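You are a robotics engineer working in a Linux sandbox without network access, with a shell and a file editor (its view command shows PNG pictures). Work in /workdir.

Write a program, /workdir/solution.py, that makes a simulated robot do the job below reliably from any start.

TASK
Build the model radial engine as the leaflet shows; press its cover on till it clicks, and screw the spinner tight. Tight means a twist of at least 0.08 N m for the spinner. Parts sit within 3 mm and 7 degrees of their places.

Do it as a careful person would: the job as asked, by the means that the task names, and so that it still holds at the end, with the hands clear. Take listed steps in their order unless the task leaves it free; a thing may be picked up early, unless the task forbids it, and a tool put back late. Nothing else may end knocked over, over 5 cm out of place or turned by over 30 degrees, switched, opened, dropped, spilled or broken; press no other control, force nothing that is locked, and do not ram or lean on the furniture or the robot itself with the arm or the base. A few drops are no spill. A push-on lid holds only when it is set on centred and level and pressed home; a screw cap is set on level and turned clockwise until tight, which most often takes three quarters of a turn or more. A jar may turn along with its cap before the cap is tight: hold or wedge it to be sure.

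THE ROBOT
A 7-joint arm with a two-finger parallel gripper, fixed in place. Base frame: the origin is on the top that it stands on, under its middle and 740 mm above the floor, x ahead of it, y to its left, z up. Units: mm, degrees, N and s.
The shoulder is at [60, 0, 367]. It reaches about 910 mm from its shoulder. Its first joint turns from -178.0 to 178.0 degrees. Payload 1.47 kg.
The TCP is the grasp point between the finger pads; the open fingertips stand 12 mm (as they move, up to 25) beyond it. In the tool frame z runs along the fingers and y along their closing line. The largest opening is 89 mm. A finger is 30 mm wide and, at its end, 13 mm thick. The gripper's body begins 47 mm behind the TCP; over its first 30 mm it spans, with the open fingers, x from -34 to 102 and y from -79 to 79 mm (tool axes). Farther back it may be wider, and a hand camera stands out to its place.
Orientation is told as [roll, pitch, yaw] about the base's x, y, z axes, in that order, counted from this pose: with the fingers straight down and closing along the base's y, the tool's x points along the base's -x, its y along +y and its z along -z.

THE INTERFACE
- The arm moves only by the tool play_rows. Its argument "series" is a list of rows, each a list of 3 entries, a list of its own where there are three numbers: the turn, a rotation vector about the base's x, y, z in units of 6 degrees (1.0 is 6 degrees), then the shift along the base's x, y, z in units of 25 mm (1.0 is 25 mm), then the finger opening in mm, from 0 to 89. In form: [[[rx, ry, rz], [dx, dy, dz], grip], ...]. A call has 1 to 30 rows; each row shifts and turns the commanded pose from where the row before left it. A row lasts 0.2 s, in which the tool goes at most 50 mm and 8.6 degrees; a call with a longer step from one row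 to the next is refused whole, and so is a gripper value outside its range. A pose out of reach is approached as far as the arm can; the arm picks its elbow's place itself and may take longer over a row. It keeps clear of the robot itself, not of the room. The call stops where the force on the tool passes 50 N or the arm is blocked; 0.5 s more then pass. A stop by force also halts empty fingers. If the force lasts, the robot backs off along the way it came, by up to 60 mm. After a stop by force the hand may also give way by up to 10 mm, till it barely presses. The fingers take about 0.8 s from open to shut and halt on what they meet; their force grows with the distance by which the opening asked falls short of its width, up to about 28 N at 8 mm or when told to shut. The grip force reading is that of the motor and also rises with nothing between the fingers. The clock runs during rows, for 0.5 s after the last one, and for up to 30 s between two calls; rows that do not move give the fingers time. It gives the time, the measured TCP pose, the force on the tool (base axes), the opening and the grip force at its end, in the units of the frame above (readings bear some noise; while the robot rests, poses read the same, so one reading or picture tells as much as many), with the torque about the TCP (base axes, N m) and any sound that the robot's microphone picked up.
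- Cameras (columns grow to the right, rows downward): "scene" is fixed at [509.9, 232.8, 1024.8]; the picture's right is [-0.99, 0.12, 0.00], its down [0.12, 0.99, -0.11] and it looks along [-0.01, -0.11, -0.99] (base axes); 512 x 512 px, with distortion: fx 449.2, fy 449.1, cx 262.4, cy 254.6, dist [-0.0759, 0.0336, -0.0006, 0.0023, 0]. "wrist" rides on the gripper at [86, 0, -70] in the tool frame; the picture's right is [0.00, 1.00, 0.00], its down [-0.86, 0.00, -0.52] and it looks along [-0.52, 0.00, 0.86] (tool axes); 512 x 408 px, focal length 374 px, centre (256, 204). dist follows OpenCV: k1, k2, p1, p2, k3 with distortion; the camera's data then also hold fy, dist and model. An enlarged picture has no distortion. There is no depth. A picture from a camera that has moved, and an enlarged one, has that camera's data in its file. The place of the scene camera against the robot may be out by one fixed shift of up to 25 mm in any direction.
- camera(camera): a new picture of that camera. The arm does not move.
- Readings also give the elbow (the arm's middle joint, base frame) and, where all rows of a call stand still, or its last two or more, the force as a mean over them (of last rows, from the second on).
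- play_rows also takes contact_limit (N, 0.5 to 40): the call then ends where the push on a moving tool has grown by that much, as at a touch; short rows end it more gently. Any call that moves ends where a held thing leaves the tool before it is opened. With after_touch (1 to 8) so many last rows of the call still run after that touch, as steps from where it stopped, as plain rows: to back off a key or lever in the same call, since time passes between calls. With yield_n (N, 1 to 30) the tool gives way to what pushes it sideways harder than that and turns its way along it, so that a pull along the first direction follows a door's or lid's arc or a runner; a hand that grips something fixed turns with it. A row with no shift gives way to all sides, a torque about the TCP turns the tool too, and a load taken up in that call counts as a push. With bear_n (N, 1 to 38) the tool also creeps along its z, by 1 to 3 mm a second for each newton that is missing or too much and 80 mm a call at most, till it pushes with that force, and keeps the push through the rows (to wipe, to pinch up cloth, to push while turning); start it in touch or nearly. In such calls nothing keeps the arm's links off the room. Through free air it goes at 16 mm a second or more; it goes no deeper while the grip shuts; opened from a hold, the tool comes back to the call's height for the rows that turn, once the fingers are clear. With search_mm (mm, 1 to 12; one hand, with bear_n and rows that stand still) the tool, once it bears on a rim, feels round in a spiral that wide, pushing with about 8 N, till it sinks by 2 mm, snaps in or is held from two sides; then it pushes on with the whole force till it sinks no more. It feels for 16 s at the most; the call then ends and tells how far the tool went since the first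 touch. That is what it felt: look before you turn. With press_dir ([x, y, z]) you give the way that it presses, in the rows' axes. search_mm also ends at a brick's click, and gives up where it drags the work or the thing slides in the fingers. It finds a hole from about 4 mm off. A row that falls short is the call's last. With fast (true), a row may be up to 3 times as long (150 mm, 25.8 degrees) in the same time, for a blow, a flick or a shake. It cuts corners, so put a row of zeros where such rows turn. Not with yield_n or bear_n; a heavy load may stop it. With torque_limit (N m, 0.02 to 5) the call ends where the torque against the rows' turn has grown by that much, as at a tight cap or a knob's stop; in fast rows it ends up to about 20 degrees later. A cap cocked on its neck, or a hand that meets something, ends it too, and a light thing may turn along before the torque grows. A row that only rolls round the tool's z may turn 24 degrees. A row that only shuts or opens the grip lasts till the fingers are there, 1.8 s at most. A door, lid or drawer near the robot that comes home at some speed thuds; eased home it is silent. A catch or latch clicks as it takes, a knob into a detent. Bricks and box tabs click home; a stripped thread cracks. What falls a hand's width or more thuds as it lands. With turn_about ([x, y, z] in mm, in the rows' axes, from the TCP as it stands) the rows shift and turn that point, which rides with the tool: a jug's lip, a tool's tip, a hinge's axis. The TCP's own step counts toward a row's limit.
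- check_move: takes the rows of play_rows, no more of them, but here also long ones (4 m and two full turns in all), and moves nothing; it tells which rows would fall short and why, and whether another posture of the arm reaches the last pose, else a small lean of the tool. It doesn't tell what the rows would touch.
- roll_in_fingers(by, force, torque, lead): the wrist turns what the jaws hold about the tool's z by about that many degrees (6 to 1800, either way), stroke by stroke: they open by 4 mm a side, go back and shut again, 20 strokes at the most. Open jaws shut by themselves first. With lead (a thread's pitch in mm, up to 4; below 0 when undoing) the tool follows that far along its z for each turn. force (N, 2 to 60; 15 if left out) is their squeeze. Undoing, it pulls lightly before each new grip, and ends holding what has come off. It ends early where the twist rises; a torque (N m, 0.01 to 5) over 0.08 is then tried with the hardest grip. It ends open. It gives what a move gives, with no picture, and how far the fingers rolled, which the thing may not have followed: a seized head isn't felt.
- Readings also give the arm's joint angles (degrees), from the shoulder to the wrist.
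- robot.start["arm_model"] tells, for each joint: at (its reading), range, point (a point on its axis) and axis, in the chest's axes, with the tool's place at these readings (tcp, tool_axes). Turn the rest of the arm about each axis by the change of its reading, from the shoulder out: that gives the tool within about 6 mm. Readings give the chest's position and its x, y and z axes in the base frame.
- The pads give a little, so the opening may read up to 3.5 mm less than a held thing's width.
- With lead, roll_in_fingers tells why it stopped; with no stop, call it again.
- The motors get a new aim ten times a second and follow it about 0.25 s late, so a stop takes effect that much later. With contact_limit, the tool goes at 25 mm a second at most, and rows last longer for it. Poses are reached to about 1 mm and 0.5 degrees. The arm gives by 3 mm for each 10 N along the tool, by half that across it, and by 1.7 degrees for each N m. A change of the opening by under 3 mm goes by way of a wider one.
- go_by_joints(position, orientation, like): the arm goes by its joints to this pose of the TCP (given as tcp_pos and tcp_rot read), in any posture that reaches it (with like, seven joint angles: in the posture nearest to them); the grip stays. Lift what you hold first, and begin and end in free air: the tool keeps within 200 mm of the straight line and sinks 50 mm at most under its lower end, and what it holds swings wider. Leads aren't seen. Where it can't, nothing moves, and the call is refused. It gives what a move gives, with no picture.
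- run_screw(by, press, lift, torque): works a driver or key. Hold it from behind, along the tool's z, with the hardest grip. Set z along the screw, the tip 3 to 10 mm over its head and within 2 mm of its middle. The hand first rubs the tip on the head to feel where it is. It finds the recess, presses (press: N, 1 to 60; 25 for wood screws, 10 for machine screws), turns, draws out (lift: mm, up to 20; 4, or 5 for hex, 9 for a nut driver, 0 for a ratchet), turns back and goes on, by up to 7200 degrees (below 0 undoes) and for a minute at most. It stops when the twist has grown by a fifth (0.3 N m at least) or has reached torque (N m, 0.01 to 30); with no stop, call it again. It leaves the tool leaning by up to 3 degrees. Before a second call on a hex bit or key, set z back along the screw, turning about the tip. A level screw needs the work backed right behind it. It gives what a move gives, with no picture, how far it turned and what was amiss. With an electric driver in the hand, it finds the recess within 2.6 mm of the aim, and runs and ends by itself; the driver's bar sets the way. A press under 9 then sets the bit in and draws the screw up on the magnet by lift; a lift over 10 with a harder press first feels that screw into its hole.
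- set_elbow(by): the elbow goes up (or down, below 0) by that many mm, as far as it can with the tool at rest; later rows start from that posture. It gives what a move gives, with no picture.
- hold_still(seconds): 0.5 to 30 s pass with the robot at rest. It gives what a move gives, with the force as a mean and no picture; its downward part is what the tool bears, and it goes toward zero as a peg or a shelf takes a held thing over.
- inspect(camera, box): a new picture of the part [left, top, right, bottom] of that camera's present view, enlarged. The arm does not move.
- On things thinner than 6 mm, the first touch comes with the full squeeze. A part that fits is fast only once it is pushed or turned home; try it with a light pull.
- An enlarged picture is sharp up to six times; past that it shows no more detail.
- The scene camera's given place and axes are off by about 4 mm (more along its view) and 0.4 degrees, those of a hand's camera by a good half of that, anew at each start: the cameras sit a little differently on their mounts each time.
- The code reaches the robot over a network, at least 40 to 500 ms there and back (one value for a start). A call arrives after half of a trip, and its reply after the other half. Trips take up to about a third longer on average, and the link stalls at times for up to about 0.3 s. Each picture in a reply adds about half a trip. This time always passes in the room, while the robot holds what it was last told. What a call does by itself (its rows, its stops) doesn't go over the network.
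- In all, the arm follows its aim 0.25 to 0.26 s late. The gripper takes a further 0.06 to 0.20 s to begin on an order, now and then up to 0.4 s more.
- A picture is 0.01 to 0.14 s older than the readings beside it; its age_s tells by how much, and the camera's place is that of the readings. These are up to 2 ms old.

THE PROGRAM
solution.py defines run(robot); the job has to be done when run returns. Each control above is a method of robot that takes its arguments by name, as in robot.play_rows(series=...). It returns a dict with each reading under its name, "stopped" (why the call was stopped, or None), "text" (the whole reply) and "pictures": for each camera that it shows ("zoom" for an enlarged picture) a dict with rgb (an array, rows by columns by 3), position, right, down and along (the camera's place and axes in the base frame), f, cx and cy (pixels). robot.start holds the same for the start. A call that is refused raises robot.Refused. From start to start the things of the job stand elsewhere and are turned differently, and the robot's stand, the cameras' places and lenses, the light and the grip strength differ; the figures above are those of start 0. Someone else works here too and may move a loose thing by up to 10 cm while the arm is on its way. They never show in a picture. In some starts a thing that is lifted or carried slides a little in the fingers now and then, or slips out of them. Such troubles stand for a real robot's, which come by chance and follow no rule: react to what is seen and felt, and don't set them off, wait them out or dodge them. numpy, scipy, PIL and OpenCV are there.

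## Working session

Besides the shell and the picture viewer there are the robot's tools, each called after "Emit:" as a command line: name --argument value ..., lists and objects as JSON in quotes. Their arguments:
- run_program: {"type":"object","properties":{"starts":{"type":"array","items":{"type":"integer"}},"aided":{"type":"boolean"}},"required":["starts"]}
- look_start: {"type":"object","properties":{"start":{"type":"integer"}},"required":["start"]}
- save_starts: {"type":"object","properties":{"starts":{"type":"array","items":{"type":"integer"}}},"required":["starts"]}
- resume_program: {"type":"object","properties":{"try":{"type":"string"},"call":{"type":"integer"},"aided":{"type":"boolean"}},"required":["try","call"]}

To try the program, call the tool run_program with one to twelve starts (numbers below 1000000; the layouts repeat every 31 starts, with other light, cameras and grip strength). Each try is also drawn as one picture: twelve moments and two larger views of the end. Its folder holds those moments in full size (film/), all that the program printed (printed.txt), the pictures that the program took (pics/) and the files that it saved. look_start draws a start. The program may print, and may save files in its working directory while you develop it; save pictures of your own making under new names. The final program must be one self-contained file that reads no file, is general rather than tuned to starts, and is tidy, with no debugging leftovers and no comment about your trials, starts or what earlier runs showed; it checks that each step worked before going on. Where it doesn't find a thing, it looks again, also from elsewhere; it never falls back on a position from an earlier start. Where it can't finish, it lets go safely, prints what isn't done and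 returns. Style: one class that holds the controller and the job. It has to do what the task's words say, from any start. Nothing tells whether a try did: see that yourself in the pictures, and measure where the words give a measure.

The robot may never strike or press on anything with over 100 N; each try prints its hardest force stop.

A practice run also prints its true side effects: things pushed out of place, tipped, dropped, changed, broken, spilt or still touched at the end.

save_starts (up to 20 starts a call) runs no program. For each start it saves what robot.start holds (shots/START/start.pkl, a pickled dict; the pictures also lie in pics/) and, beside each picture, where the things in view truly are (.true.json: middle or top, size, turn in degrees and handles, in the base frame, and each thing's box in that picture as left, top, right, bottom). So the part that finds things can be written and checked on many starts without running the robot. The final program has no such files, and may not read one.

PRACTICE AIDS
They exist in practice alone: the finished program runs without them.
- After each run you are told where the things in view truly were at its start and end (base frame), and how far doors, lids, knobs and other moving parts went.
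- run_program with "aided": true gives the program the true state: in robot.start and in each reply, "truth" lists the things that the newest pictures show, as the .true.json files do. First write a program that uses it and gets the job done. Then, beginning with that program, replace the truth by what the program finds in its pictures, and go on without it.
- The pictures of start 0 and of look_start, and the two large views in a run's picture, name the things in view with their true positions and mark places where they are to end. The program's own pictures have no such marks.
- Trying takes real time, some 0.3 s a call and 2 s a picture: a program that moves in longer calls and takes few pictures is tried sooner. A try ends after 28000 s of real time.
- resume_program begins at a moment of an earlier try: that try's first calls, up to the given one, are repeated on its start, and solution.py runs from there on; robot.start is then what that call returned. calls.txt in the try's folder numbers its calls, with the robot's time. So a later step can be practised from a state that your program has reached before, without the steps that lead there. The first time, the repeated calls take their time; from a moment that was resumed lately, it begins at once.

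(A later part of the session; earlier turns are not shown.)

```bash
cd /workdir && cat src/e_find.py
```

```text
# ---------------------------------------------------------------- finding loose parts
# Plans are pictures of the mat's plane with 1 mm cells; columns run along the mat's x, rows along its y.

PLAN_X, PLAN_Y = np.arange(-200.0, 330.0), np.arange(-410.0, 410.0)
PLAN = np.dstack([*np.meshgrid(PLAN_X, PLAN_Y), np.zeros((len(PLAN_Y), len(PLAN_X)))])


def off_mat(points):
    """How far points, given in the mat's frame, lie outside the mat (below 0: inside)."""
    x, y = points[..., 0], points[..., 1]
    return np.maximum.reduce([MAT_X[0] - x, x - MAT_X[1], MAT_Y[0] - y, y - MAT_Y[1]])


def ramp(value, low, high):
    return np.clip((value - low) / (high - low), 0, 1).astype(np.float32)


def backdrop(tone, zone):
    """The slowly changing colour that most of the zone has."""
    small, zone = tone[::4, ::4], zone[::4, ::4]
    colour = plain = np.median(small[zone], axis=0) if zone.any() else np.zeros(3, np.float32)
    for _ in range(6):
        change = small - colour
        weight = (zone & (np.abs(change.mean(2)) < 0.13) & (change.std(2) < 0.035)).astype(np.float32)
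        colour = ((cv2.GaussianBlur(small * weight[..., None], (0, 0), 4) + 1e-4 * plain)
                  / (cv2.GaussianBlur(weight, (0, 0), 4)[..., None] + 1e-4))
    return cv2.resize(colour.astype(np.float32), tone.shape[1::-1])


def make_plan(views, mat):
    """Maps of the plan: which view shows a cell best, and how much the cell stands out from mat and table."""
    rgb, odd = np.zeros(PLAN.shape, np.float32), np.zeros(PLAN.shape[:2], np.float32)
    source, margin, outside = np.zeros(odd.shape, int), np.zeros(odd.shape), off_mat(PLAN)
    for number, view in enumerate(views):
        flat, inside = plane_picture(view, mat, PLAN_X, PLAN_Y)
        tone = np.log(cv2.medianBlur(flat, 5).astype(np.float32) + 20)
        strange = np.ones(odd.shape, np.float32)
        for zone, near, limit in ((outside < -3, outside < 5, 0.5), ((outside > 3) & (outside < 45), outside > -5, 0.3)):
            change = tone - backdrop(tone, zone & inside)
            strange[near] = np.minimum(strange, ramp(np.abs(change.mean(2)) + 2.5 * change.std(2), limit / 2, limit))[near]
        depth = ndimage.distance_transform_edt(np.pad(inside, 1))[1:-1, 1:-1]
        better = depth > margin
        rgb[better], odd[better], source[better], margin[better] = flat[better], strange[better], number, depth[better]
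    light, window = np.log(rgb.mean(2) + 20), np.ones((7, 7))
    contrast = cv2.dilate(light, window) - cv2.erode(light, window)
    red, green, blue = np.moveaxis(cv2.blur(rgb, (3, 3)) + 5, -1, 0)
    solid = np.where(abs(outside) < 4, cv2.morphologyEx(odd, cv2.MORPH_OPEN, np.ones((4, 4))), odd)
    specks = cv2.erode(cv2.morphologyEx(ramp(contrast, 0.12, 0.22), cv2.MORPH_CLOSE, np.ones((7, 7))), np.ones((9, 9))) * (outside > 7)
    solid[:, odd.mean(0) > 0.85] = specks[:, odd.mean(0) > 0.85] = 0
    busy = cv2.morphologyEx(solid * ramp(contrast, 0.2, 0.5), cv2.MORPH_CLOSE, np.ones((3, 3)))
    return Record(source=source, odd=np.maximum(odd, ramp(contrast, 0.08, 0.16)), cues={
        "solid": np.maximum(solid, 0.8 * specks), "busy": np.maximum(busy, 0.8 * specks),
        "warm": solid * ramp(red / blue, 1.35, 1.7), "red": solid * ramp(red / green, 1.5, 2.0),
        "blue": solid * ramp(blue / green, 1.15, 1.35), "pale": solid * ramp(np.minimum(red, blue), 60, 100)})


def find_leaflet(plan, mat):
    """The leaflet's frame: under the middle of its lower edge, with x pointing the way it leans."""
    grid = np.dstack([*np.meshgrid(np.arange(-100, 101.0), np.arange(-250, 251.0)), np.zeros((501, 201))])
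    marks = cv2.morphologyEx(plan.odd, cv2.MORPH_CLOSE, np.ones((11, 11))) * (PLAN_X > MAT_X[1] + 12)
    marks *= clearance(np.zeros((2000, 2000)), apply(mat, PLAN)[..., None, :]) > 0
    best = (-1.0, None)
    for yaw in range(-20, 21):
        x, y, _ = np.moveaxis(apply(turn(-Z * yaw), grid), -1, 0)
        stencil = np.where((x > 0) & (abs(y) < LEAFLET_HALF), 1.0, -1.0) * ((abs(x) < 20) & (abs(y) < LEAFLET_HALF + 25))
        score = cv2.filter2D(marks, -1, stencil.astype(np.float32), borderType=cv2.BORDER_CONSTANT) / (40 * LEAFLET_HALF)
        score[abs(PLAN_Y) > 130] = -1
        cell = np.unravel_index(score.argmax(), score.shape)
        if score.max() > best[0]:
            best = (score.max(), mat @ shift(PLAN[cell] + (3, 0, -MAT_TOP)) @ turn(Z * yaw))
    return best[1] if best[0] > 0.4 else None


def shadow_on_plan(points, view, mat):
    """The plan's cells (column, row) at which a view shows these points."""
    eye, points = apply(inverse(mat), view.eye), apply(inverse(mat), points)
    return (eye + (points - eye) * eye[2] / (eye[2] - points[..., 2:]))[..., :2] - PLAN[0, 0, :2]


def painted(size, triangles):
    mask = np.zeros(size, np.uint8)
    for corners in np.rint(triangles * 8).astype(np.int32):
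        cv2.fillConvexPoly(mask, corners, 1, shift=3)
    return mask


def mat_share(model, pose, view):
    """How much of the shape's place in the view shows the green mat instead."""
    inside = cv2.erode(painted(view.rgb.shape[:2], project(view, apply(pose, model.triangles))), np.ones((3, 3))) > 0
    return float(np.mean(greenness(view.rgb[inside]) > 0.1)) if inside.any() else 0.0


def overflow(model, pose, view):
    """How much of the band just outside the shape's place in the view is covered with edges."""
    outside = ndimage.distance_transform_edt(1 - painted(view.rgb.shape[:2], project(view, apply(pose, model.triangles))))
    band = abs(outside * distance(pose[:3, 3], view.eye) / view.f - 2.5) < 1.5
    steps = cv2.morphologyEx(view.tone.mean(2), cv2.MORPH_GRADIENT, np.ones((3, 3)))
    return float(ramp(steps[band], 5, 12).mean()) if band.any() else 0.0


def spots(cue, part, count):
    """The places (cell, turn in degrees) where the part's top view covers most of the cue and little lies round it."""
    half = int(part.radius) + 8
    yaws = np.arange(0, 180, 300 / part.radius) if part.period in (180, 360) else [0]
    scores = []
    for yaw in yaws:
        inner = painted((2 * half + 1,) * 2, apply(turn(Z * yaw), part.rough.triangles)[..., :2] + half)
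        outer = cv2.dilate(inner, np.ones((15, 15))) - cv2.dilate(inner, np.ones((7, 7)))
        scores.append(cv2.filter2D(cue, -1, inner / inner.sum() - 0.7 * outer / outer.sum(), borderType=cv2.BORDER_CONSTANT))
    score = np.max(scores, axis=0) * (off_mat(PLAN) < 90)
    found = []
    while len(found) < count and score.max() > 0.45:
        cell = np.unravel_index(score.argmax(), score.shape)
        found.append((cell, yaws[np.argmax([s[cell] for s in scores])], float(score[cell])))
        cv2.circle(score, (int(cell[1]), int(cell[0])), int(np.clip(part.radius, 14, 24)), 0, -1)
    return found


def sunk(part, pose, mat):
    """How far the part reaches below the mat or the table (below 0: it is above them)."""
    points = apply(inverse(mat) @ pose, part.model.points)
    return float(np.max(np.minimum(-off_mat(points) * 3, 0).clip(-MAT_TOP) - points[:, 2]))


def resting_poses(part, rest, place, eye, mat, yaw=None):
    """Ways for a part that is seen at place from eye to lie on the mat, on the table or across the mat's edge."""
    local = apply(inverse(mat), place)
    outside = off_mat(local)
    outward = unit([off_mat(local + d) - off_mat(local - d) for d in (8 * X, 8 * Y)] + [0]) @ mat[:3, :3].T
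    rolled = not part.period and abs(rest[2, 2]) < 0.5
    stances = [(0, MAT_TOP + height) for height in {0, part.raised} if outside < 12] + [(0, 0)] * int(outside > -8)
    if -10 < outside < part.radius + 10 and not rolled:
        stances += [(part.tilt * share, 0) for share in (0.3, 0.55, 0.8, 1)]
    step = np.clip(200 / part.radius, 2, 15)
    yaws = np.arange(0, 360 if rolled else part.period or 1, step)
    if yaw is not None:
        yaws = yaws[abs(wrap(yaws - yaw, 180)) < 2.1 * step]
    poses = []
    for spin, (tilt, floor) in itertools.product(yaws, stances):
        pose = shift(place) @ turn(np.cross(Z, outward) * tilt) @ turn(Z * spin) @ rest @ shift(-part.middle)
        rise = floor - apply(pose, part.rough.points)[:, 2].min()
        poses.append(shift((eye - place) / (eye - place)[2] * rise) @ pose)
    return poses


def locate(part, place, views, mat, yaw=None, span=9, keep=2):
    """The best pose of a lying part near place in these views, and its match."""
    cell = np.clip(part.radius / 25, 0.7, 1.2)
    belief = np.diag([0, 0, 1, 0.1, 0.1, 0]) if len(views) == 1 else np.diag([0, 0, 0.1, 0.01, 0.01, 0])
    fits = []
    for rest in part.rests:
        guesses = resting_poses(part, rest, place, views[0].eye, mat, yaw)
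        poses = search(part.rough, guesses, views, apply(guesses[0], part.middle), span, cell, keep * (1 + (rest[2, 2] > 0.5 or len(views) > 1)))
        fits += [fit(part.model, pose, views, prior=(pose, belief)) for pose in poses]

    def doubt(pose):
        return (0.01 * abs(sunk(part, pose, mat) + part.raised) + 0.4 * mat_share(part.rough, pose, views[0])
                + sum(0.7 * overflow(part.rough, pose, view) for view in views[1:2]) + 0.1 * (pose[2, 2] < 0.5 and not part.period))

    return max(fits, key=lambda entry: entry[1] - doubt(entry[0]))


def find_parts(views, plan, mat, known, wanted, doubted):
    """Loose parts in the survey's views. known: (pose, shape) of other things; wanted: (part, count) pairs;
    doubted: places where something was taken for a part before. Small parts look alike and compete for their places."""
    free, items = np.ones(plan.odd.shape, np.float32), []

    def explain(pose, model):
        cell = np.clip(np.rint(apply(inverse(mat), pose[:3, 3]) - PLAN[0, 0]).astype(int)[1::-1], 0, np.array(free.shape) - 1)
        triangles = shadow_on_plan(apply(pose, model.triangles), views[plan.source[tuple(cell)]], mat)
        free[cv2.dilate(painted(free.shape, triangles), np.ones((7, 7))) > 0] = 0

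    def candidates(part, count):
        for cell, yaw, score in spots(plan.cues[part.cue] * free, part, count + (5 if part.radius < 15 else 2)):
            view, yaw = views[plan.source[cell]], yaw + heading(mat[:3, 0]) if part.name in ("cylinder", "propeller") else None
            pose, match = locate(part, apply(mat, PLAN[cell]), [view], mat, yaw)
            middle = apply(pose, part.middle)
            if match + score > part.match + 0.55 and mat_share(part.model, pose, view) < 0.25:
                doubt = 0.25 * (pose[2, 2] < 0.5) + 0.4 * sum(distance(middle, place) < 14 for place in doubted)
                yield Record(part=part, pose=pose, middle=middle, match=match, merit=match + score - doubt, studied=False)

    for pose, model in known:
        explain(pose, model)
    for _, group in itertools.groupby(wanted, lambda entry: entry[0].radius < 14 or entry[0].name):
        missing, chosen = {part.name: (part, count) for part, count in group}, []
        for item in sorted((item for entry in missing.values() for item in candidates(*entry)), key=lambda item: -item.merit):
            apart = all(distance(item.middle, other.middle) > min(item.part.radius + other.part.radius - 3, 20) for other in chosen)
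            if apart and sum(other.part is item.part for other in chosen) < missing[item.part.name][1]:
                explain(item.pose, item.part.model)
                chosen.append(item)
        items += chosen
    return items
```

```bash
cd /workdir && cat src/f_grasp.py
```

```text
# ---------------------------------------------------------------- choosing grasps


def pinch(centre, yaws, width, depths, cost=0.0, offsets=(0, -5, 5, -9, 9), roll=0):
    """Ways to pinch a part at centre, along its y turned by each yaw. depths: how far the fingertips may reach past
    centre, best first; offsets: where centre may lie across the pads."""
    return [Record(frame=shift(centre) @ turn(Z * yaw) @ turn(X * roll), width=width, depths=depths, offsets=offsets, cost=cost)
            for yaw in yaws]


def pinches_of(name):
    """The pinches of a part, leaving out those that its symmetry repeats."""
    both = (0, 180)

    def wall(outside, height, width, depths, offsets=(0,)):
        return [p for a in range(0, 180, 15)
                for p in pinch(level(a) * (outside - width / 2) + Z * height, (a - 90, a + 90), width, depths, 1.0, offsets)]

    def toothed(width):
        faces = [p for roll in (90, -90) for p in pinch(Z * 5, (0,), 10.0, (width / 2 - 2, 2), 1.0, roll=roll)]
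        return pinch(Z * 5, (0,), width, (3.3, 1.8, 0.7, -0.4), offsets=(0, -5, 5, -9, 9, -12, 12)) + faces

    if name == "exhaust ring":
        return (pinch((57, 0, 6), both, 12.0, (4.3, 2.8, 1.3), 0.0, (-6, 6, -9, 9, 0)) + wall(45.85, 6, 11.3, (4.3, 2.8, 1.3))
                + wall(45.85, 7, 9.8, (4, 2.5), (-11, 11, -12.5, 12.5)))
    if name == "ignition ring":
        return (pinch(Z * 4, range(-50, 51, 10), 76.0, (2.6, 1.4, 0.4), offsets=(0, -5, 5, -9, 9, -12, 12))
                + pinch((47, 0, 6), both, 12.4, (4.3, 2.8, 1.3), 0.8, (-8, 8, -11, 11)) + wall(38, 4.5, 9.2, (2.6, 1.4))
                + wall(38, 5.5, 5.6, (3, 2), (-12, 12, -13, 13)))
    if name == "cylinder":
        barrel = [p for yaw, cost in ((0, 0.0), (180, 0.4)) for p in pinch((5, 0, 10), (yaw,), 19.9, (7, 5.5, 4, 2.5), cost, (0, -3, 3, -7, 7))]
        return (barrel + pinch((16, 0, 11), both, 19.9, (5, 2.5), 2.0, (-9, 9))
                + pinch((-15.6, 0, 13), both, 21.9, (8, 5), 3.0, (0, -6, 6, -10, 10))
                + pinch((0.2, 0, 13), (90, 270), 54.4, (10, 7, 4, 1), 1.0, (0, -4, 4, -8, 8))
                + [p for y in (-6, 6) for p in pinch((0.2, y, 15), (90, 270), 54.4, (6, 3), 2.5, (-9, 9, -11.5, 11.5))]
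                + [p for roll in (90, -90) for p in pinch((5, 0, 10.5), both, 21.0, (7, 4, 2), 1.5, (0, -5, 5, -9, 9), roll)])
    if name == "cover":
        return (pinch(Z * 6, range(0, 120, 15), 59.7, (2.7, 1.5, 0.3))
                + pinch((PIN_CIRCLE, 0, 17), range(0, 360, 30), 5.1, (5, 3), 2.0, (0, -9, 9)))
    if name == "housing":
        return pinch(Z * 7, (0,), 58.8, (4.5, 3, 1.5, 0))
    if name == "propeller":
        return pinch(Z * 5.5, (0, -12, 12), 23.9, (3.8, 2.3, 0.8))
    if name == "hub plate":
        return pinch(Z * 2, (0,), 25.8, (3.6, 2.4, 1.2))
    if name == "spinner":
        return pinch(Z * 7, (0,), 25.9, (5.3, 3.8, 2.3, -1), offsets=(0, -5, 5, -9, 9, -12, 12))
    return toothed(14.1 if name == "small gear" else 18.9)


def grasps_of(name, model):
    """A part's grasps in which the fingers meet it only at the pinch: the hand's pose in the part's frame, the width
    between the pads, and a cost."""
    found = []
    pitches = np.array([turn(Y * pitch) @ FINGERS_DOWN for pitch in range(0, 360, 10)])
    for way in pinches_of(name):
        for (rank, depth), (order, offset) in itertools.product(enumerate(way.depths), enumerate(way.offsets)):
            poses = way.frame @ pitches @ shift(-offset, 0, depth - fingertip(way.width))
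            x, y, z = np.moveaxis(spread(np.linalg.inv(poses), model.points), -1, 0)
            fouling = (abs(x) < 16) & (z < fingertip(way.width) + 0.8) & (abs(abs(y) - way.width / 2 - 9.7) < 9.2)
            fouling |= (abs(x) < 30) & (z < -44)
            found += [(pose, way.width, way.cost + 0.25 * rank + 0.3 * ((order + 1) // 2)) for pose in poses[~fouling.any(1)]]
    poses, widths, costs = map(np.array, zip(*found))
    return Record(poses=poses, widths=widths, costs=costs)


def margin_maps(heights):
    return [widened(heights, by) for by in (1, 3, 6)]


def squeeze_cost(maps, hands, width, gap, overhang=False):
    """How hemmed in the hand is, with its fingers opened by gap; infinite where it would touch something."""
    points = hand_points(round(width), round(min(width + gap, FULL_OPENING)))
    cost = np.where(clearance(maps[0], spread(hands, points[:240]), overhang) < 0.7, np.inf, 0.0)
    for heights, extra in zip(maps, (np.inf, 1.2, 0.3)):
        open_ = np.nonzero(cost < np.inf)[0]
        cost[open_] += np.where(hand_clearance(heights, hands[open_], points, overhang) < 0.7, extra, 0.0)
    return cost


def can_approach(part, pose, pick, room):
    """Gives the pick a place where the hand waits before it goes in along its fingers: clear of the robot's stand,
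    also with the part. False if there is none."""
    shutting = hand_points(round(pick.width), round(pick.opening))
    points = np.vstack([shutting, apply(inverse(pick.hand) @ pose, part.rough.points)]) if pick.grasp is not None else shutting
    for back, pick.lift in itertools.product((45, 70, 95, 120, 30), (LIFT, 6, 2)):
        pick.hover = shift(Z * pick.lift) @ pick.hand @ shift(-Z * back)
        way = np.array(line(pick.hand @ shift(-Z * 8), pick.hover, 10) + [shift(Z * pick.lift) @ pick.hand])
        if (strain(pick.hover) < np.inf and hand_clearance(room.all[2], pick.hover, points) > 3
                and hand_clearance(room.rest[0], way, shutting, True).min() > 0):
            return True
    return False


def picks(part, pose, room):
    """The grasps that the arm can take on a lying part, about cheapest first."""
    grasps = part.grasps
    hands = (pose @ part.turns[:, None] @ grasps.poses).reshape(-1, 4, 4)
    index = np.nonzero((hands[:, 2, 2] < -0.4) & (abs(hands[:, 2, 1]) < 0.6))[0]
    least = grasps.costs[index % len(grasps.costs)] + strain(hands[index])
    order = np.argsort(least)[:np.isfinite(least).sum()]
    for first in range(0, len(order), 60):
        batch, bound = index[order[first:first + 60]], least[order[first:first + 60]]
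        styles, found = batch % len(grasps.costs), []
        for width in np.unique(grasps.widths[styles]):
            same = np.nonzero(grasps.widths[styles] == width)[0]
            squeeze = np.array([squeeze_cost(room.rest, hands[batch[same]], width, gap, True) + extra for gap, extra in ((11, 0), (6, 0.6), (3.5, 1.5))])
            found += [Record(style=styles[k], grasp=grasps.poses[styles[k]], hand=hands[batch[k]], width=width, least=bound[0],
                             opening=min(width + (11, 6, 3.5)[costs.argmin()], FULL_OPENING), cost=bound[k] + costs.min())
                      for k, costs in zip(same, squeeze.T) if costs.min() < np.inf]
        yield from sorted(found, key=lambda pick: pick.cost)


def best_berth(berths, costs, pick, maps, bound=np.inf):
    """The best of these poses for letting go of a part that is held as in pick, if it costs less than bound."""
    hands, best = berths @ pick.grasp, (bound, None)
    least = costs + strain(hands) + np.where(strain(shift(Z * 70) @ hands) < np.inf, 0, np.inf)
    order = np.argsort(least)
    for first in range(0, len(order), 24):
        batch = order[first:first + 24]
        batch = batch[least[batch] < best[0]]
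        if not len(batch):
            break
        total = least[batch] + squeeze_cost(maps, hands[batch], pick.width, RELEASE)
        if total.min() < best[0]:
            best = (total.min(), berths[batch[total.argmin()]])
    return best if best[1] is not None else (np.inf, None)


def direct_plans(part, pose, seats, room):
    """Ways to take a lying part straight to one of its seats, the best first."""
    plans = []
    for pick in picks(part, pose, room) if pose[2, 2] > 0.3 else ():
        plans.sort(key=lambda plan: plan.cost)
        while plans and plans[0].cost <= pick.least + 0.2:
            yield plans.pop(0)
        if pick.style not in room.seating:
            room.seating[pick.style] = best_berth(seats.poses, seats.costs, pick, room.rest)
        cost, seat = room.seating[pick.style]
        if seat is not None:
            plans.append(Record(pick=pick, berth=seat, action="seat", cost=pick.cost + 2 * cost))
    yield from sorted(plans, key=lambda plan: plan.cost)


def free_spots(part, heights, mat):
    """A few well separated places on the mat with most room round them, at an easy reach."""
    cells = apply(mat, PLAN[::4, ::4])
    room = 4 * ndimage.distance_transform_edt(height_under(heights, cells) < MAT_TOP + 1)
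    reach = np.linalg.norm((cells - SHOULDER)[..., :2], axis=2)
    score = np.minimum(room - part.radius, 45) - 0.15 * np.maximum(abs(reach - 480) - 120, 0)
    score[(room < 12) | (off_mat(PLAN[::4, ::4]) > -min(part.radius, 35) - 15)] = -np.inf
    found = []
    while len(found) < 5 and score.max() > -np.inf:
        found.append(cells[np.unravel_index(score.argmax(), score.shape)])
        score[np.linalg.norm(cells - found[-1], axis=2) < 70] = -np.inf
    return found


def staging_poses(part, rest, room, mat):
    """Poses (with a cost) in which a part lies on the mat in the way of rest, clear of everything."""
    lying = shift(-apply(rest, part.middle)) @ rest
    lying = shift(-Z * apply(lying, part.model.points)[:, 2].min()) @ lying
    places = free_spots(part, room.rest[0], mat)
    poses = np.array([shift(place) @ turn(Z * yaw) @ lying for place in places for yaw in range(0, 360, 15)]).reshape(-1, 4, 4)
    free = clearance(room.rest[2], spread(poses, part.rough.points)) > -0.5
    return poses[free], np.repeat(np.arange(len(places)) * 0.15, 24)[free]


def lyings_of(part, pose, room, mat):
    """The ways of lying on the mat that a part can be turned to from pose: (rest, its lean, poses, costs)."""
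    leans = [(rest, angle(rest[:3, 2], Z)) for rest in part.rests]
    return [(rest, lean, *staging_poses(part, rest, room, mat)) for rest, lean in leans if lean < min(angle(pose[:3, 2], Z) + 40, 100)]


def set_downs(part, pick, lyings, room, bound=np.inf):
    """Ways to set a held part down in the open. It may be let go tilted as long as it falls the right way."""
    axis = pick.grasp[:3, 1]
    for rest, lean, poses, costs in lyings:
        if abs((rest[:3, :3] @ axis)[2]) > 0.15 or not len(poses):
            continue
        for tilt in np.arange(-3, 4) / 3 * (part.topple if lean < 1 else 10):
            tilted = turn(axis * tilt, part.middle)
            if (rest @ tilted @ pick.grasp)[2, 2] < -0.4:
                rise = apply(rest, part.model.points)[:, 2].min() - apply(rest @ tilted, part.model.points)[:, 2].min()
                extra = pick.cost + 3 + lean / 15 + (tilt / 20) ** 2
                cost, berth = best_berth(shift(Z * rise) @ poses @ tilted, costs + extra, pick, room.rest, bound)
                if berth is not None:
                    bound = min(bound, cost + 0.5)
                    yield Record(pick=pick, berth=berth, action="stage", cost=cost, settled=shift(-Z * rise) @ berth @ inverse(tilted))


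def staging_plans(part, pose, seats, room, mat):
    """Ways to move a part into the open and nearer to upright, rated with the grasp that can follow."""
    lyings, plans, tried, bound = lyings_of(part, pose, room, mat), [], set(), np.inf
    for pick in picks(part, pose, room):
        if pick.least + 3 > bound:
            break
        if pick.style not in tried and can_approach(part, pose, pick, room):
            tried.add(pick.style)
            plans += set_downs(part, pick, lyings, room, bound)
            bound = min([plan.cost + (0.5 if len(tried) > 8 else 3) for plan in plans] + [np.inf])
    plans = sorted(plans, key=lambda plan: plan.cost)
    for rank, plan in enumerate(plans):
        sequel = next(direct_plans(part, plan.settled, seats, room), None) if rank < 6 else None
        plan.cost += 6 if sequel is None else min(sequel.cost, 6)
    return plans


def plans_for(part, pose, seats, room, mat):
    """Ways to handle a lying part, the best first: straight to a seat, or by way of a better place on the mat."""
    direct = (plan for plan in direct_plans(part, pose, seats, room) if can_approach(part, pose, plan.pick, room))
    plan = next(direct, None)
    while plan is not None and plan.cost < 4:
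        yield plan
        plan = next(direct, None)
    late = [plan] + list(itertools.islice(direct, 8)) if plan is not None else []
    yield from sorted(late + staging_plans(part, pose, seats, room, mat), key=lambda entry: entry.cost)


def skewed_plans(part, pose, seats, room, mat):
    """Ways to take a part askew, so that it turns as the fingers close, and to set it down in the open."""
    for skew in (12, -12, 24, -24, 36, -36):
        for plan in staging_plans(part, turn(Z * skew, apply(pose, part.middle)) @ pose, seats, room, mat):
            pick = plan.pick
            x, y, z = apply(inverse(pick.hand) @ pose, part.model.points).T
            pick.opening = 5 + 2 * np.max(abs(y[(abs(x) < 17) & (z < fingertip(pick.width))]), initial=pick.width / 2)
            if pick.opening < FULL_OPENING and squeeze_cost(room.rest, pick.hand[None], pick.width, pick.opening - pick.width, True) < np.inf:
                yield plan


def pushes(part, pose, room, mat):
    """Level moves that would bring a part to where it can be taken, the best first."""
    points, middle = apply(pose, part.rough.points), apply(pose, part.middle)
    climbs = off_mat(apply(inverse(mat), points)).min() < -2
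    sliding = np.maximum(points, (-np.inf, -np.inf, MAT_TOP * climbs))
    moves = []
    for length, way in itertools.product((30, 55, 80), range(0, 360, 30)):
        step = level(way) * length
        if (clearance(room.rest[1], sliding + np.linspace(step / 5, step, 12)[:, None], True).min() > -1.5
                and off_mat(apply(inverse(mat), middle + step)) < max(off_mat(apply(inverse(mat), middle)) + 3, -12)):
            pick = next(picks(part, shift(step + Z * 3 * climbs) @ pose, room), None)
            moves += [(pick.cost + length / 40, step)] if pick is not None else []
    return [step for _, step in sorted(moves, key=lambda move: move[0])]


def push_plans(part, pose, seats, room, mat):
    """Ways to push a part, with the fingers set down behind it, to where it can be taken. A push beside its middle
    turns it as well."""
    middle, alone = apply(pose, part.middle), widened(height_map([(pose, part.model)]), 1)
    steps, backs = pushes(part, pose, room, mat)[:6], np.arange(part.radius + 50, -8, -1.5)
    for (opening, aside), step in itertools.product(((0, 0), (30, 0), (0, 0.4), (0, -0.4), (0, 0.75), (0, -0.75)), steps):
        fingers, beside = hand_points(opening, opening), middle + np.cross(Z, unit(step)) * aside * part.radius
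        hands = np.array([shift(*beside[:2], height) @ turn(Z * (heading(step) + way)) @ turn(Y * lean) @ FINGERS_DOWN
                          @ shift(15 * np.sign(lean), 0, -fingertip(opening))
                          for height in (2.5, MAT_TOP + 2) for way in (0, 20, -20, 180, 160, 200) for lean in range(-45, 46, 5)])
        for hand in hands[np.argsort(strain(hands))]:
            passing = apply(hand, fingers[:400]) - backs[:, None, None] * unit(step)
            gaps = np.min(passing[..., 2] - height_under(alone, passing), axis=1)
            touch = np.argmax(gaps < 0.5)
            pick = Record(hand=shift(-backs[touch - 1] * unit(step)) @ hand, width=opening, opening=opening, grasp=None)
            if touch < 1 or gaps[touch:touch + 7].min() > -3.5 or hand_clearance(room.rest[1], pick.hand, fingers, True) < 1:
                continue
            way = np.array(line(pick.hand, shift(step) @ pick.hand, 8))
            if (strain(way).max() < np.inf and hand_clearance(room.rest[1], way, fingers, True).min() > 1
                    and can_approach(part, pose, pick, Record(all=room.all, rest=room.all))):
                yield Record(pick=pick, action="push", step=step)
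                break
```

```bash
cd /workdir && sed -n 1,270p src/m_job.py
```

```text
# ---------------------------------------------------------------- the job


class EngineBuilder:
    def __init__(self, robot):
        self.robot = robot
        self.kit = build_kit()
        self.case = shape(crankcase_solids(), 2.5)
        self.sounds = []
        self.note(robot.start)
        self.aim, self.opening = self.hand, FULL_OPENING
        self.lens = robot.start["pictures"]["wrist"]
        self.mount = inverse(self.hand) @ camera_pose(self.lens)
        self.camera_error = np.zeros(6)
        self.mat = self.engine = self.leaflet = self.held = self.refuge = None
        self.loose, self.built, self.doubted, self.tried, self.surveys = [], [], [], [], 0

    # ---- moving

    def note(self, reply):
        self.reply, self.hand = reply, pose_of(reply["tcp_pos"], reply["tcp_rot"])
        self.sounds += [line for line in reply["text"].splitlines() if line.startswith("heard")]
        return reply

    def rows_through(self, poses):
        return [[(rotvec_between(a, b) / 6).tolist(), ((b - a)[:3, 3] / 25).tolist(), float(self.opening)]
                for a, b in zip([self.aim] + poses, poses)]

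    def play(self, poses, **options):
        """Run the hand through the poses; gives the reason if it was stopped on the way."""
        for first in range(0, len(poses), 30):
            batch = poses[first:first + 30]
            reply = self.note(self.robot.play_rows(series=self.rows_through(batch), **options))
            reason = reply["stopped"] or ("out of reach" in reply["text"] and "out of reach")
            self.aim = self.hand if reason else batch[-1]
            if reason:
                return reason
        return None

    def glide(self, poses, **options):
        """A move through free air, ending at rest, where the arm's standing error is taken into account."""
        reason = self.play(poses + poses[-1:], **options)
        if reason:
            raise RuntimeError(f"the arm was stopped ({reason})")
        self.aim = nudged(self.aim, 0.75 * np.r_[(self.hand - self.aim)[:3, 3], rotvec_between(self.aim, self.hand)])

    def steer(self, goal):
        """A short move that is corrected until the hand really stands at the goal."""
        for _ in range(3):
            self.glide(line(self.aim, goal, 5))
            if distance(self.hand[:3, 3], goal[:3, 3]) < 0.8:
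                break

    def carried_points(self):
        points = hand_points(round(self.opening), round(min(self.opening + 10, FULL_OPENING)))
        return points if self.held is None else np.vstack([points, apply(self.held.pose, self.held.part.rough.points)])

    def route(self, goal):
        """Up, round the base at a height that clears everything, and down to the goal."""
        start, end = polar(self.aim), polar(goal)
        end[1] = start[1] + wrap(end[1] - start[1])
        way = np.linspace(start, end, 25)
        if distance(self.aim[:2, 3], goal[:2, 3]) > 8 or np.linalg.norm(rotvec_between(self.aim, goal)) > 8:
            room = hand_clearance(widened(self.heights(), 8), np.array([from_polar(q) for q in way]), self.carried_points())
            way[:, 2] = np.maximum(way[:, 2], (way[:, 2] + 25 - room).max())
        stations = np.vstack([start, way, end])
        corners = [from_polar(q) for q in stations]
        marks = np.cumsum([0] + [max(distance(a[:3, 3], b[:3, 3]) / 36, np.linalg.norm(rotvec_between(a, b)) / 7.5) + 1e-6
                                 for a, b in zip(corners, corners[1:])])
        stops = np.r_[np.linspace(0, marks[-1], int(marks[-1]) + 2)[1:], max(marks[-1] - 0.2, 0.8 * marks[-1])]
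        return [from_polar([np.interp(stop, marks, column) for column in stations.T]) for stop in np.sort(stops)]

    def in_reach(self, route, then):
        chosen = [route[k] for k in np.unique(np.linspace(0, len(route) - 1, 30 - len(then)).round().astype(int))] + list(then)
        return "fall short" not in self.robot.check_move(series=self.rows_through(chosen))["text"]

    def travel(self, goal, then=()):
        """Go to a goal from which the arm can also go on to the poses in then; false if it is out of reach."""
        twist = max(abs(self.reply["joint angles"][2]), abs(self.reply["joint angles"][4]))
        route = self.route(goal)
        if (twist > 65 and self.held is None) or not self.in_reach(route, then):
            if twist < 12:
                return False
            self.set_posture(goal)
            route = self.route(goal)
            if not self.in_reach(route, then):
                return False
        self.glide(route)
        return True

    def set_posture(self, goal):
        """Go by the joints to a place high over the goal, so that the elbow ends up on top and the wrist untwisted."""
        def high_over(pose):
            radius, bearing, *_, spin = polar(pose)
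            return np.array([np.clip(radius, 360, 520), bearing, 340, 0, 0, spin])

        self.play(line(self.aim, shift(Z * np.clip(260 - self.aim[2, 3], 0, 70)) @ self.aim, 30))
        self.glide(line(self.aim, from_polar(high_over(self.aim)), 30))
        place = high_over(goal)
        pose = from_polar(place)
        orientation = Rotation.from_matrix((pose @ FINGERS_DOWN)[:3, :3]).as_euler("xyz", degrees=True)
        self.note(self.robot.go_by_joints(position=pose[:3, 3].tolist(), orientation=orientation.tolist(),
                                          like=[place[1], -10, 0, 125, 0, 55, 180 - place[5]]))
        self.aim = pose

    def fixtures(self):
        placed = [(self.engine, self.case), (self.mat, FRAME)] + [(self.engine @ item.pose, item.part.model) for item in self.built]
        return placed + [(self.leaflet, LEAFLET)]

    def heights(self, without=None):
        loose = [(item.pose, item.part.model) for item in self.loose if item is not without]
        return height_map([(self.mat, MAT), (self.mat, RAILS)] + self.fixtures() + loose)

    def room(self, item=None):
        """Height maps with and without a loose part, widened by some margins."""
        return Record(all=margin_maps(self.heights()), rest=margin_maps(self.heights(item)), seating={})

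    # ---- looking

    def photo(self, box, others=()):
        """An enlarged picture from the hand's camera; the fingers and the (pose, shape) pairs in others may hide things."""
        picture = self.robot.inspect(camera="wrist", box=[int(v) for v in box])["pictures"]["zoom"]
        hiding = [finger_faces(self.hand, self.reply["width"])] + [apply(pose, model.triangles) for pose, model in others]
        return make_view(picture, self.camera_error, np.vstack(hiding))

    def close_up(self, centre, radius, others=()):
        """An enlarged picture of the ball round centre."""
        local = apply(inverse(self.hand @ self.mount), centre)
        size = np.array(self.lens["rgb"].shape[1::-1])
        middle = local[:2] / local[2] * self.lens["f"] + (self.lens["cx"], self.lens["cy"])
        span = size * np.clip(2 * radius * self.lens["f"] / local[2] / size[1], 1 / 6, 1)
        corner = np.clip(middle - span / 2, 0, size - span)
        return self.photo(np.r_[corner, corner + span], others)

    def sighting(self, target, way, slant, reach, above=10.0):
        """The hand's pose with the camera at reach from target, on its side toward the heading way,
        slant degrees off the vertical; the target shows that many degrees above the picture's middle."""
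        ray = self.mount[:3, :3] @ apply(turn(X * above), Z)
        pitch = np.degrees(np.arctan2(-ray[0], ray[2])) - slant
        hand = turn(Z * (way + 180)) @ turn(Y * pitch) @ FINGERS_DOWN
        return shift(target - apply(hand, self.mount[:3, 3] + ray * reach)) @ hand

    def find_engine(self):
        """Find the mat, then the crankcase on it, and with that the hand camera's place on its mount."""
        size = self.robot.start["pictures"]["scene"]["rgb"].shape[1::-1]
        scene = self.robot.inspect(camera="scene", box=[0, 0, *size])["pictures"]["zoom"]
        frame, score = find_mat([make_view(scene)])
        centre = apply(frame, Z * CASE_TOP)
        bearing = heading(centre - SHOULDER)
        self.mat, self.engine, self.leaflet = frame, frame, frame @ shift(200, 0, -MAT_TOP)
        overhead = self.sighting(centre, bearing, 5, 330)
        self.set_posture(overhead)
        self.glide(line(self.aim, overhead, 30))
        view = self.close_up(centre, 125)
        guesses = [frame @ turn(Z * (quarter + off)) for quarter in range(0, 360, 90) for off in range(-6, 7, 3)]
        fits = [fit(self.case, pose, [view], prior=(pose, UPRIGHT)) for pose in search(self.case, guesses, [view], centre, 50, 1.5)]
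        self.engine, match = max(fits, key=lambda entry: entry[1])
        self.mat, self.leaflet = self.engine, self.engine @ shift(200, 0, -MAT_TOP)
        centre, pictures = apply(self.engine, Z * CASE_TOP), [view.picture]
        for way, slant, reach in ((-100, 30, 200), (-30, 40, 170), (30, 10, 190), (100, 30, 220)):
            self.travel(self.sighting(centre, bearing + way, slant, reach))
            pictures.append(self.close_up(centre, 68).picture)
        self.engine, self.camera_error, match = calibrate(self.case, *rough_mounting(self.case, self.engine, centre, pictures), pictures)
        self.mat = self.engine

    def survey(self):
        """Look over the mat and the table round it, strip by strip, for the leaflet and the parts still to be built in."""
        along = self.mat[:3, 1] * np.sign(self.mat[:3, 1] @ (self.mat[:3, 3] - SHOULDER))
        across, further = ((25, 0), (25, 0), (-40, 45), (90, -30))[self.surveys % 4]
        views, self.opening, self.surveys = [], FULL_OPENING, self.surveys + 1
        for strip, slant in ((-1, 20), (0, 3), (1, -5)):
            self.travel(self.sighting(apply(self.mat, X * across) + along * (255 * strip + further), heading(along), slant, 440))
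            views += [self.photo((left, 0, left + 351, 280)) for left in (0, 161)]
        plan = make_plan(views, self.mat)
        if (leaflet := find_leaflet(plan, self.mat)) is not None:
            self.leaflet = leaflet
        built = [item.part.name for item in self.built]
        wanted = [(part, ORDER.count(name) - built.count(name)) for name, part in self.kit.items()]
        found = find_parts(views, plan, self.mat, self.fixtures() + [(np.eye(4), STAND)], [w for w in wanted if w[1]], self.doubted)
        for item in self.loose:
            if (sum(other.part is item.part for other in found) < ORDER.count(item.part.name) - built.count(item.part.name)
                    and all(distance(item.middle, other.middle) > 15 for other in found)):
                item.studied = False
                found.append(item)
        self.loose = found

    def forget(self, item):
        self.loose = [other for other in self.loose if other is not item]

    def viewpoints(self, target, reach):
        """Two hand poses from which the camera sees target from well apart."""
        heights, points, bearing = widened(self.heights(), 8), self.carried_points(), heading(target - SHOULDER)
        options = []
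        for way, slant, above in itertools.product(range(-150, 151, 30), (-40, -25, -10, 5, 20, 35, 48, 60), (10, -3)):
            hand = self.sighting(target, bearing + way, slant, reach, above)
            ray = unit(apply(hand, self.mount[:3, 3]) - target)
            cost = strain(hand) + (slant / 50) ** 2 + 0.2 * (above < 0)
            if (cost < np.inf and hand_clearance(heights, hand, points) > 25
                    and clearance(heights, target + ray * np.arange(35, reach, 4)[:, None], True) > 0):
                options.append((cost, hand, ray))
        pairs = [(a[0] + b[0] + np.linalg.norm(rotvec_between(a[1], b[1])) / 150 + max(30 - angle(a[2], b[2]), 0) / 4, a[1], b[1])
                 for a, b in itertools.combinations(sorted(options, key=lambda option: option[0])[:40], 2)]
        if not pairs:
            raise RuntimeError("no clear view")
        hands = min(pairs, key=lambda pair: pair[0])[1:]
        return sorted(hands, key=lambda hand: np.linalg.norm(rotvec_between(self.aim, hand)))

    def look_round(self, centre, radius, others=()):
        """Enlarged pictures of a place from two sides."""
        views, self.opening = [], FULL_OPENING
        for hand in self.viewpoints(centre, max(185, 3.2 * radius)):
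            if self.travel(hand):
                views.append(self.close_up(centre, radius + 14, others))
        if not views:
            raise RuntimeError("no view is in reach")
        return views

    def study(self, item):
        """Measure a loose part; false if it is not there."""
        part = item.part
        item.views = self.look_round(item.middle, part.radius)
        yaw = heading(item.pose[:3, 0]) if part.name in ("cylinder", "propeller") else None
        pose, match = locate(part, item.middle, item.views, self.mat, yaw, 15, 3)
        if match < part.match and yaw is not None:
            pose, match = locate(part, item.middle, item.views, self.mat, None, 20, 3)
        item.studied = match > part.match and mat_share(part.model, pose, item.views[0]) < 0.3
        if item.studied:
            item.pose, item.middle = pose, apply(pose, part.middle)
        return item.studied

    # ---- handling

    def set_fingers(self, opening, rows=1):
        self.opening = float(np.clip(opening, 0, FULL_OPENING))
        self.play([self.aim] * rows)

    def seats(self, part):
        """Poses (with a cost) in which a part may be let go in the engine."""
        cover = next((item.pose for item in self.built if item.part.name == "cover"), np.eye(4))
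        if part.name == "cylinder":
            places = [turn(Z * 360 * k / 7) @ shift(50.6, 0, SEAT_HEIGHT[part.name]) for k in range(7)]
        elif part.name == "small gear":
            places = [shift(apply(cover, level(120 * k) * PIN_CIRCLE) * (1, 1, 0) + Z * COVER_TOP) for k in range(3)]
        else:
            places = [shift(Z * SEAT_HEIGHT[part.name]) @ turn(Z * 90 * (part.period == 180))]
        taken = [item.pose[:3, 3] for item in self.built if item.part is part]
        places = [place for place in places if all(distance(place[:3, 3], other) > 8 for other in taken)]
        drops = (0, 3, 6, 9, 11) if part.name == "large gear" else (0,)
        poses, costs = zip(*[(self.engine @ place @ shift(Z * drop) @ spin, drop / 20)
                             for place in places for spin in part.turns for drop in drops])
        return Record(poses=np.array(poses), costs=np.array(costs))

    def go_in(self, item, pick):
        """From the place where it waits, take the hand in to the part; gives the pose that it aimed at."""
        part, self.refuge, item.studied = item.part, pick.hover, False
        view = self.close_up(item.middle, part.radius + 10)
        match = fit(part.model, item.pose, [view], (0.6, 0.3, 0.15), (item.pose, np.diag([1, 1, 30, 3, 3, 0.3])))[1]
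        if match < 0.13 and pick.grasp is not None:
            raise RuntimeError(f"the {part.name} is not where it was")
        hand = fit(part.model, item.pose, item.views + [view], (0.4, 0.2, 0.15))[0] @ inverse(item.pose) @ pick.hand
        self.glide(line(self.aim, hand @ shift(-Z * 22), 5), contact_limit=6)
        stopped = self.play(line(self.aim, hand @ shift(-Z * 6), 4) + line(hand @ shift(-Z * 6), hand, 2) + [hand], contact_limit=6)
        if stopped and distance(self.hand[:3, 3], hand[:3, 3]) > 2.5:
            raise RuntimeError(f"the fingers met something at the {part.name}")
        if stopped:
            self.play([shift(Z * 0.7) @ self.hand])
        return hand

    def pick_up(self, item, pick):
        """Go in round the part, close and lift."""
```

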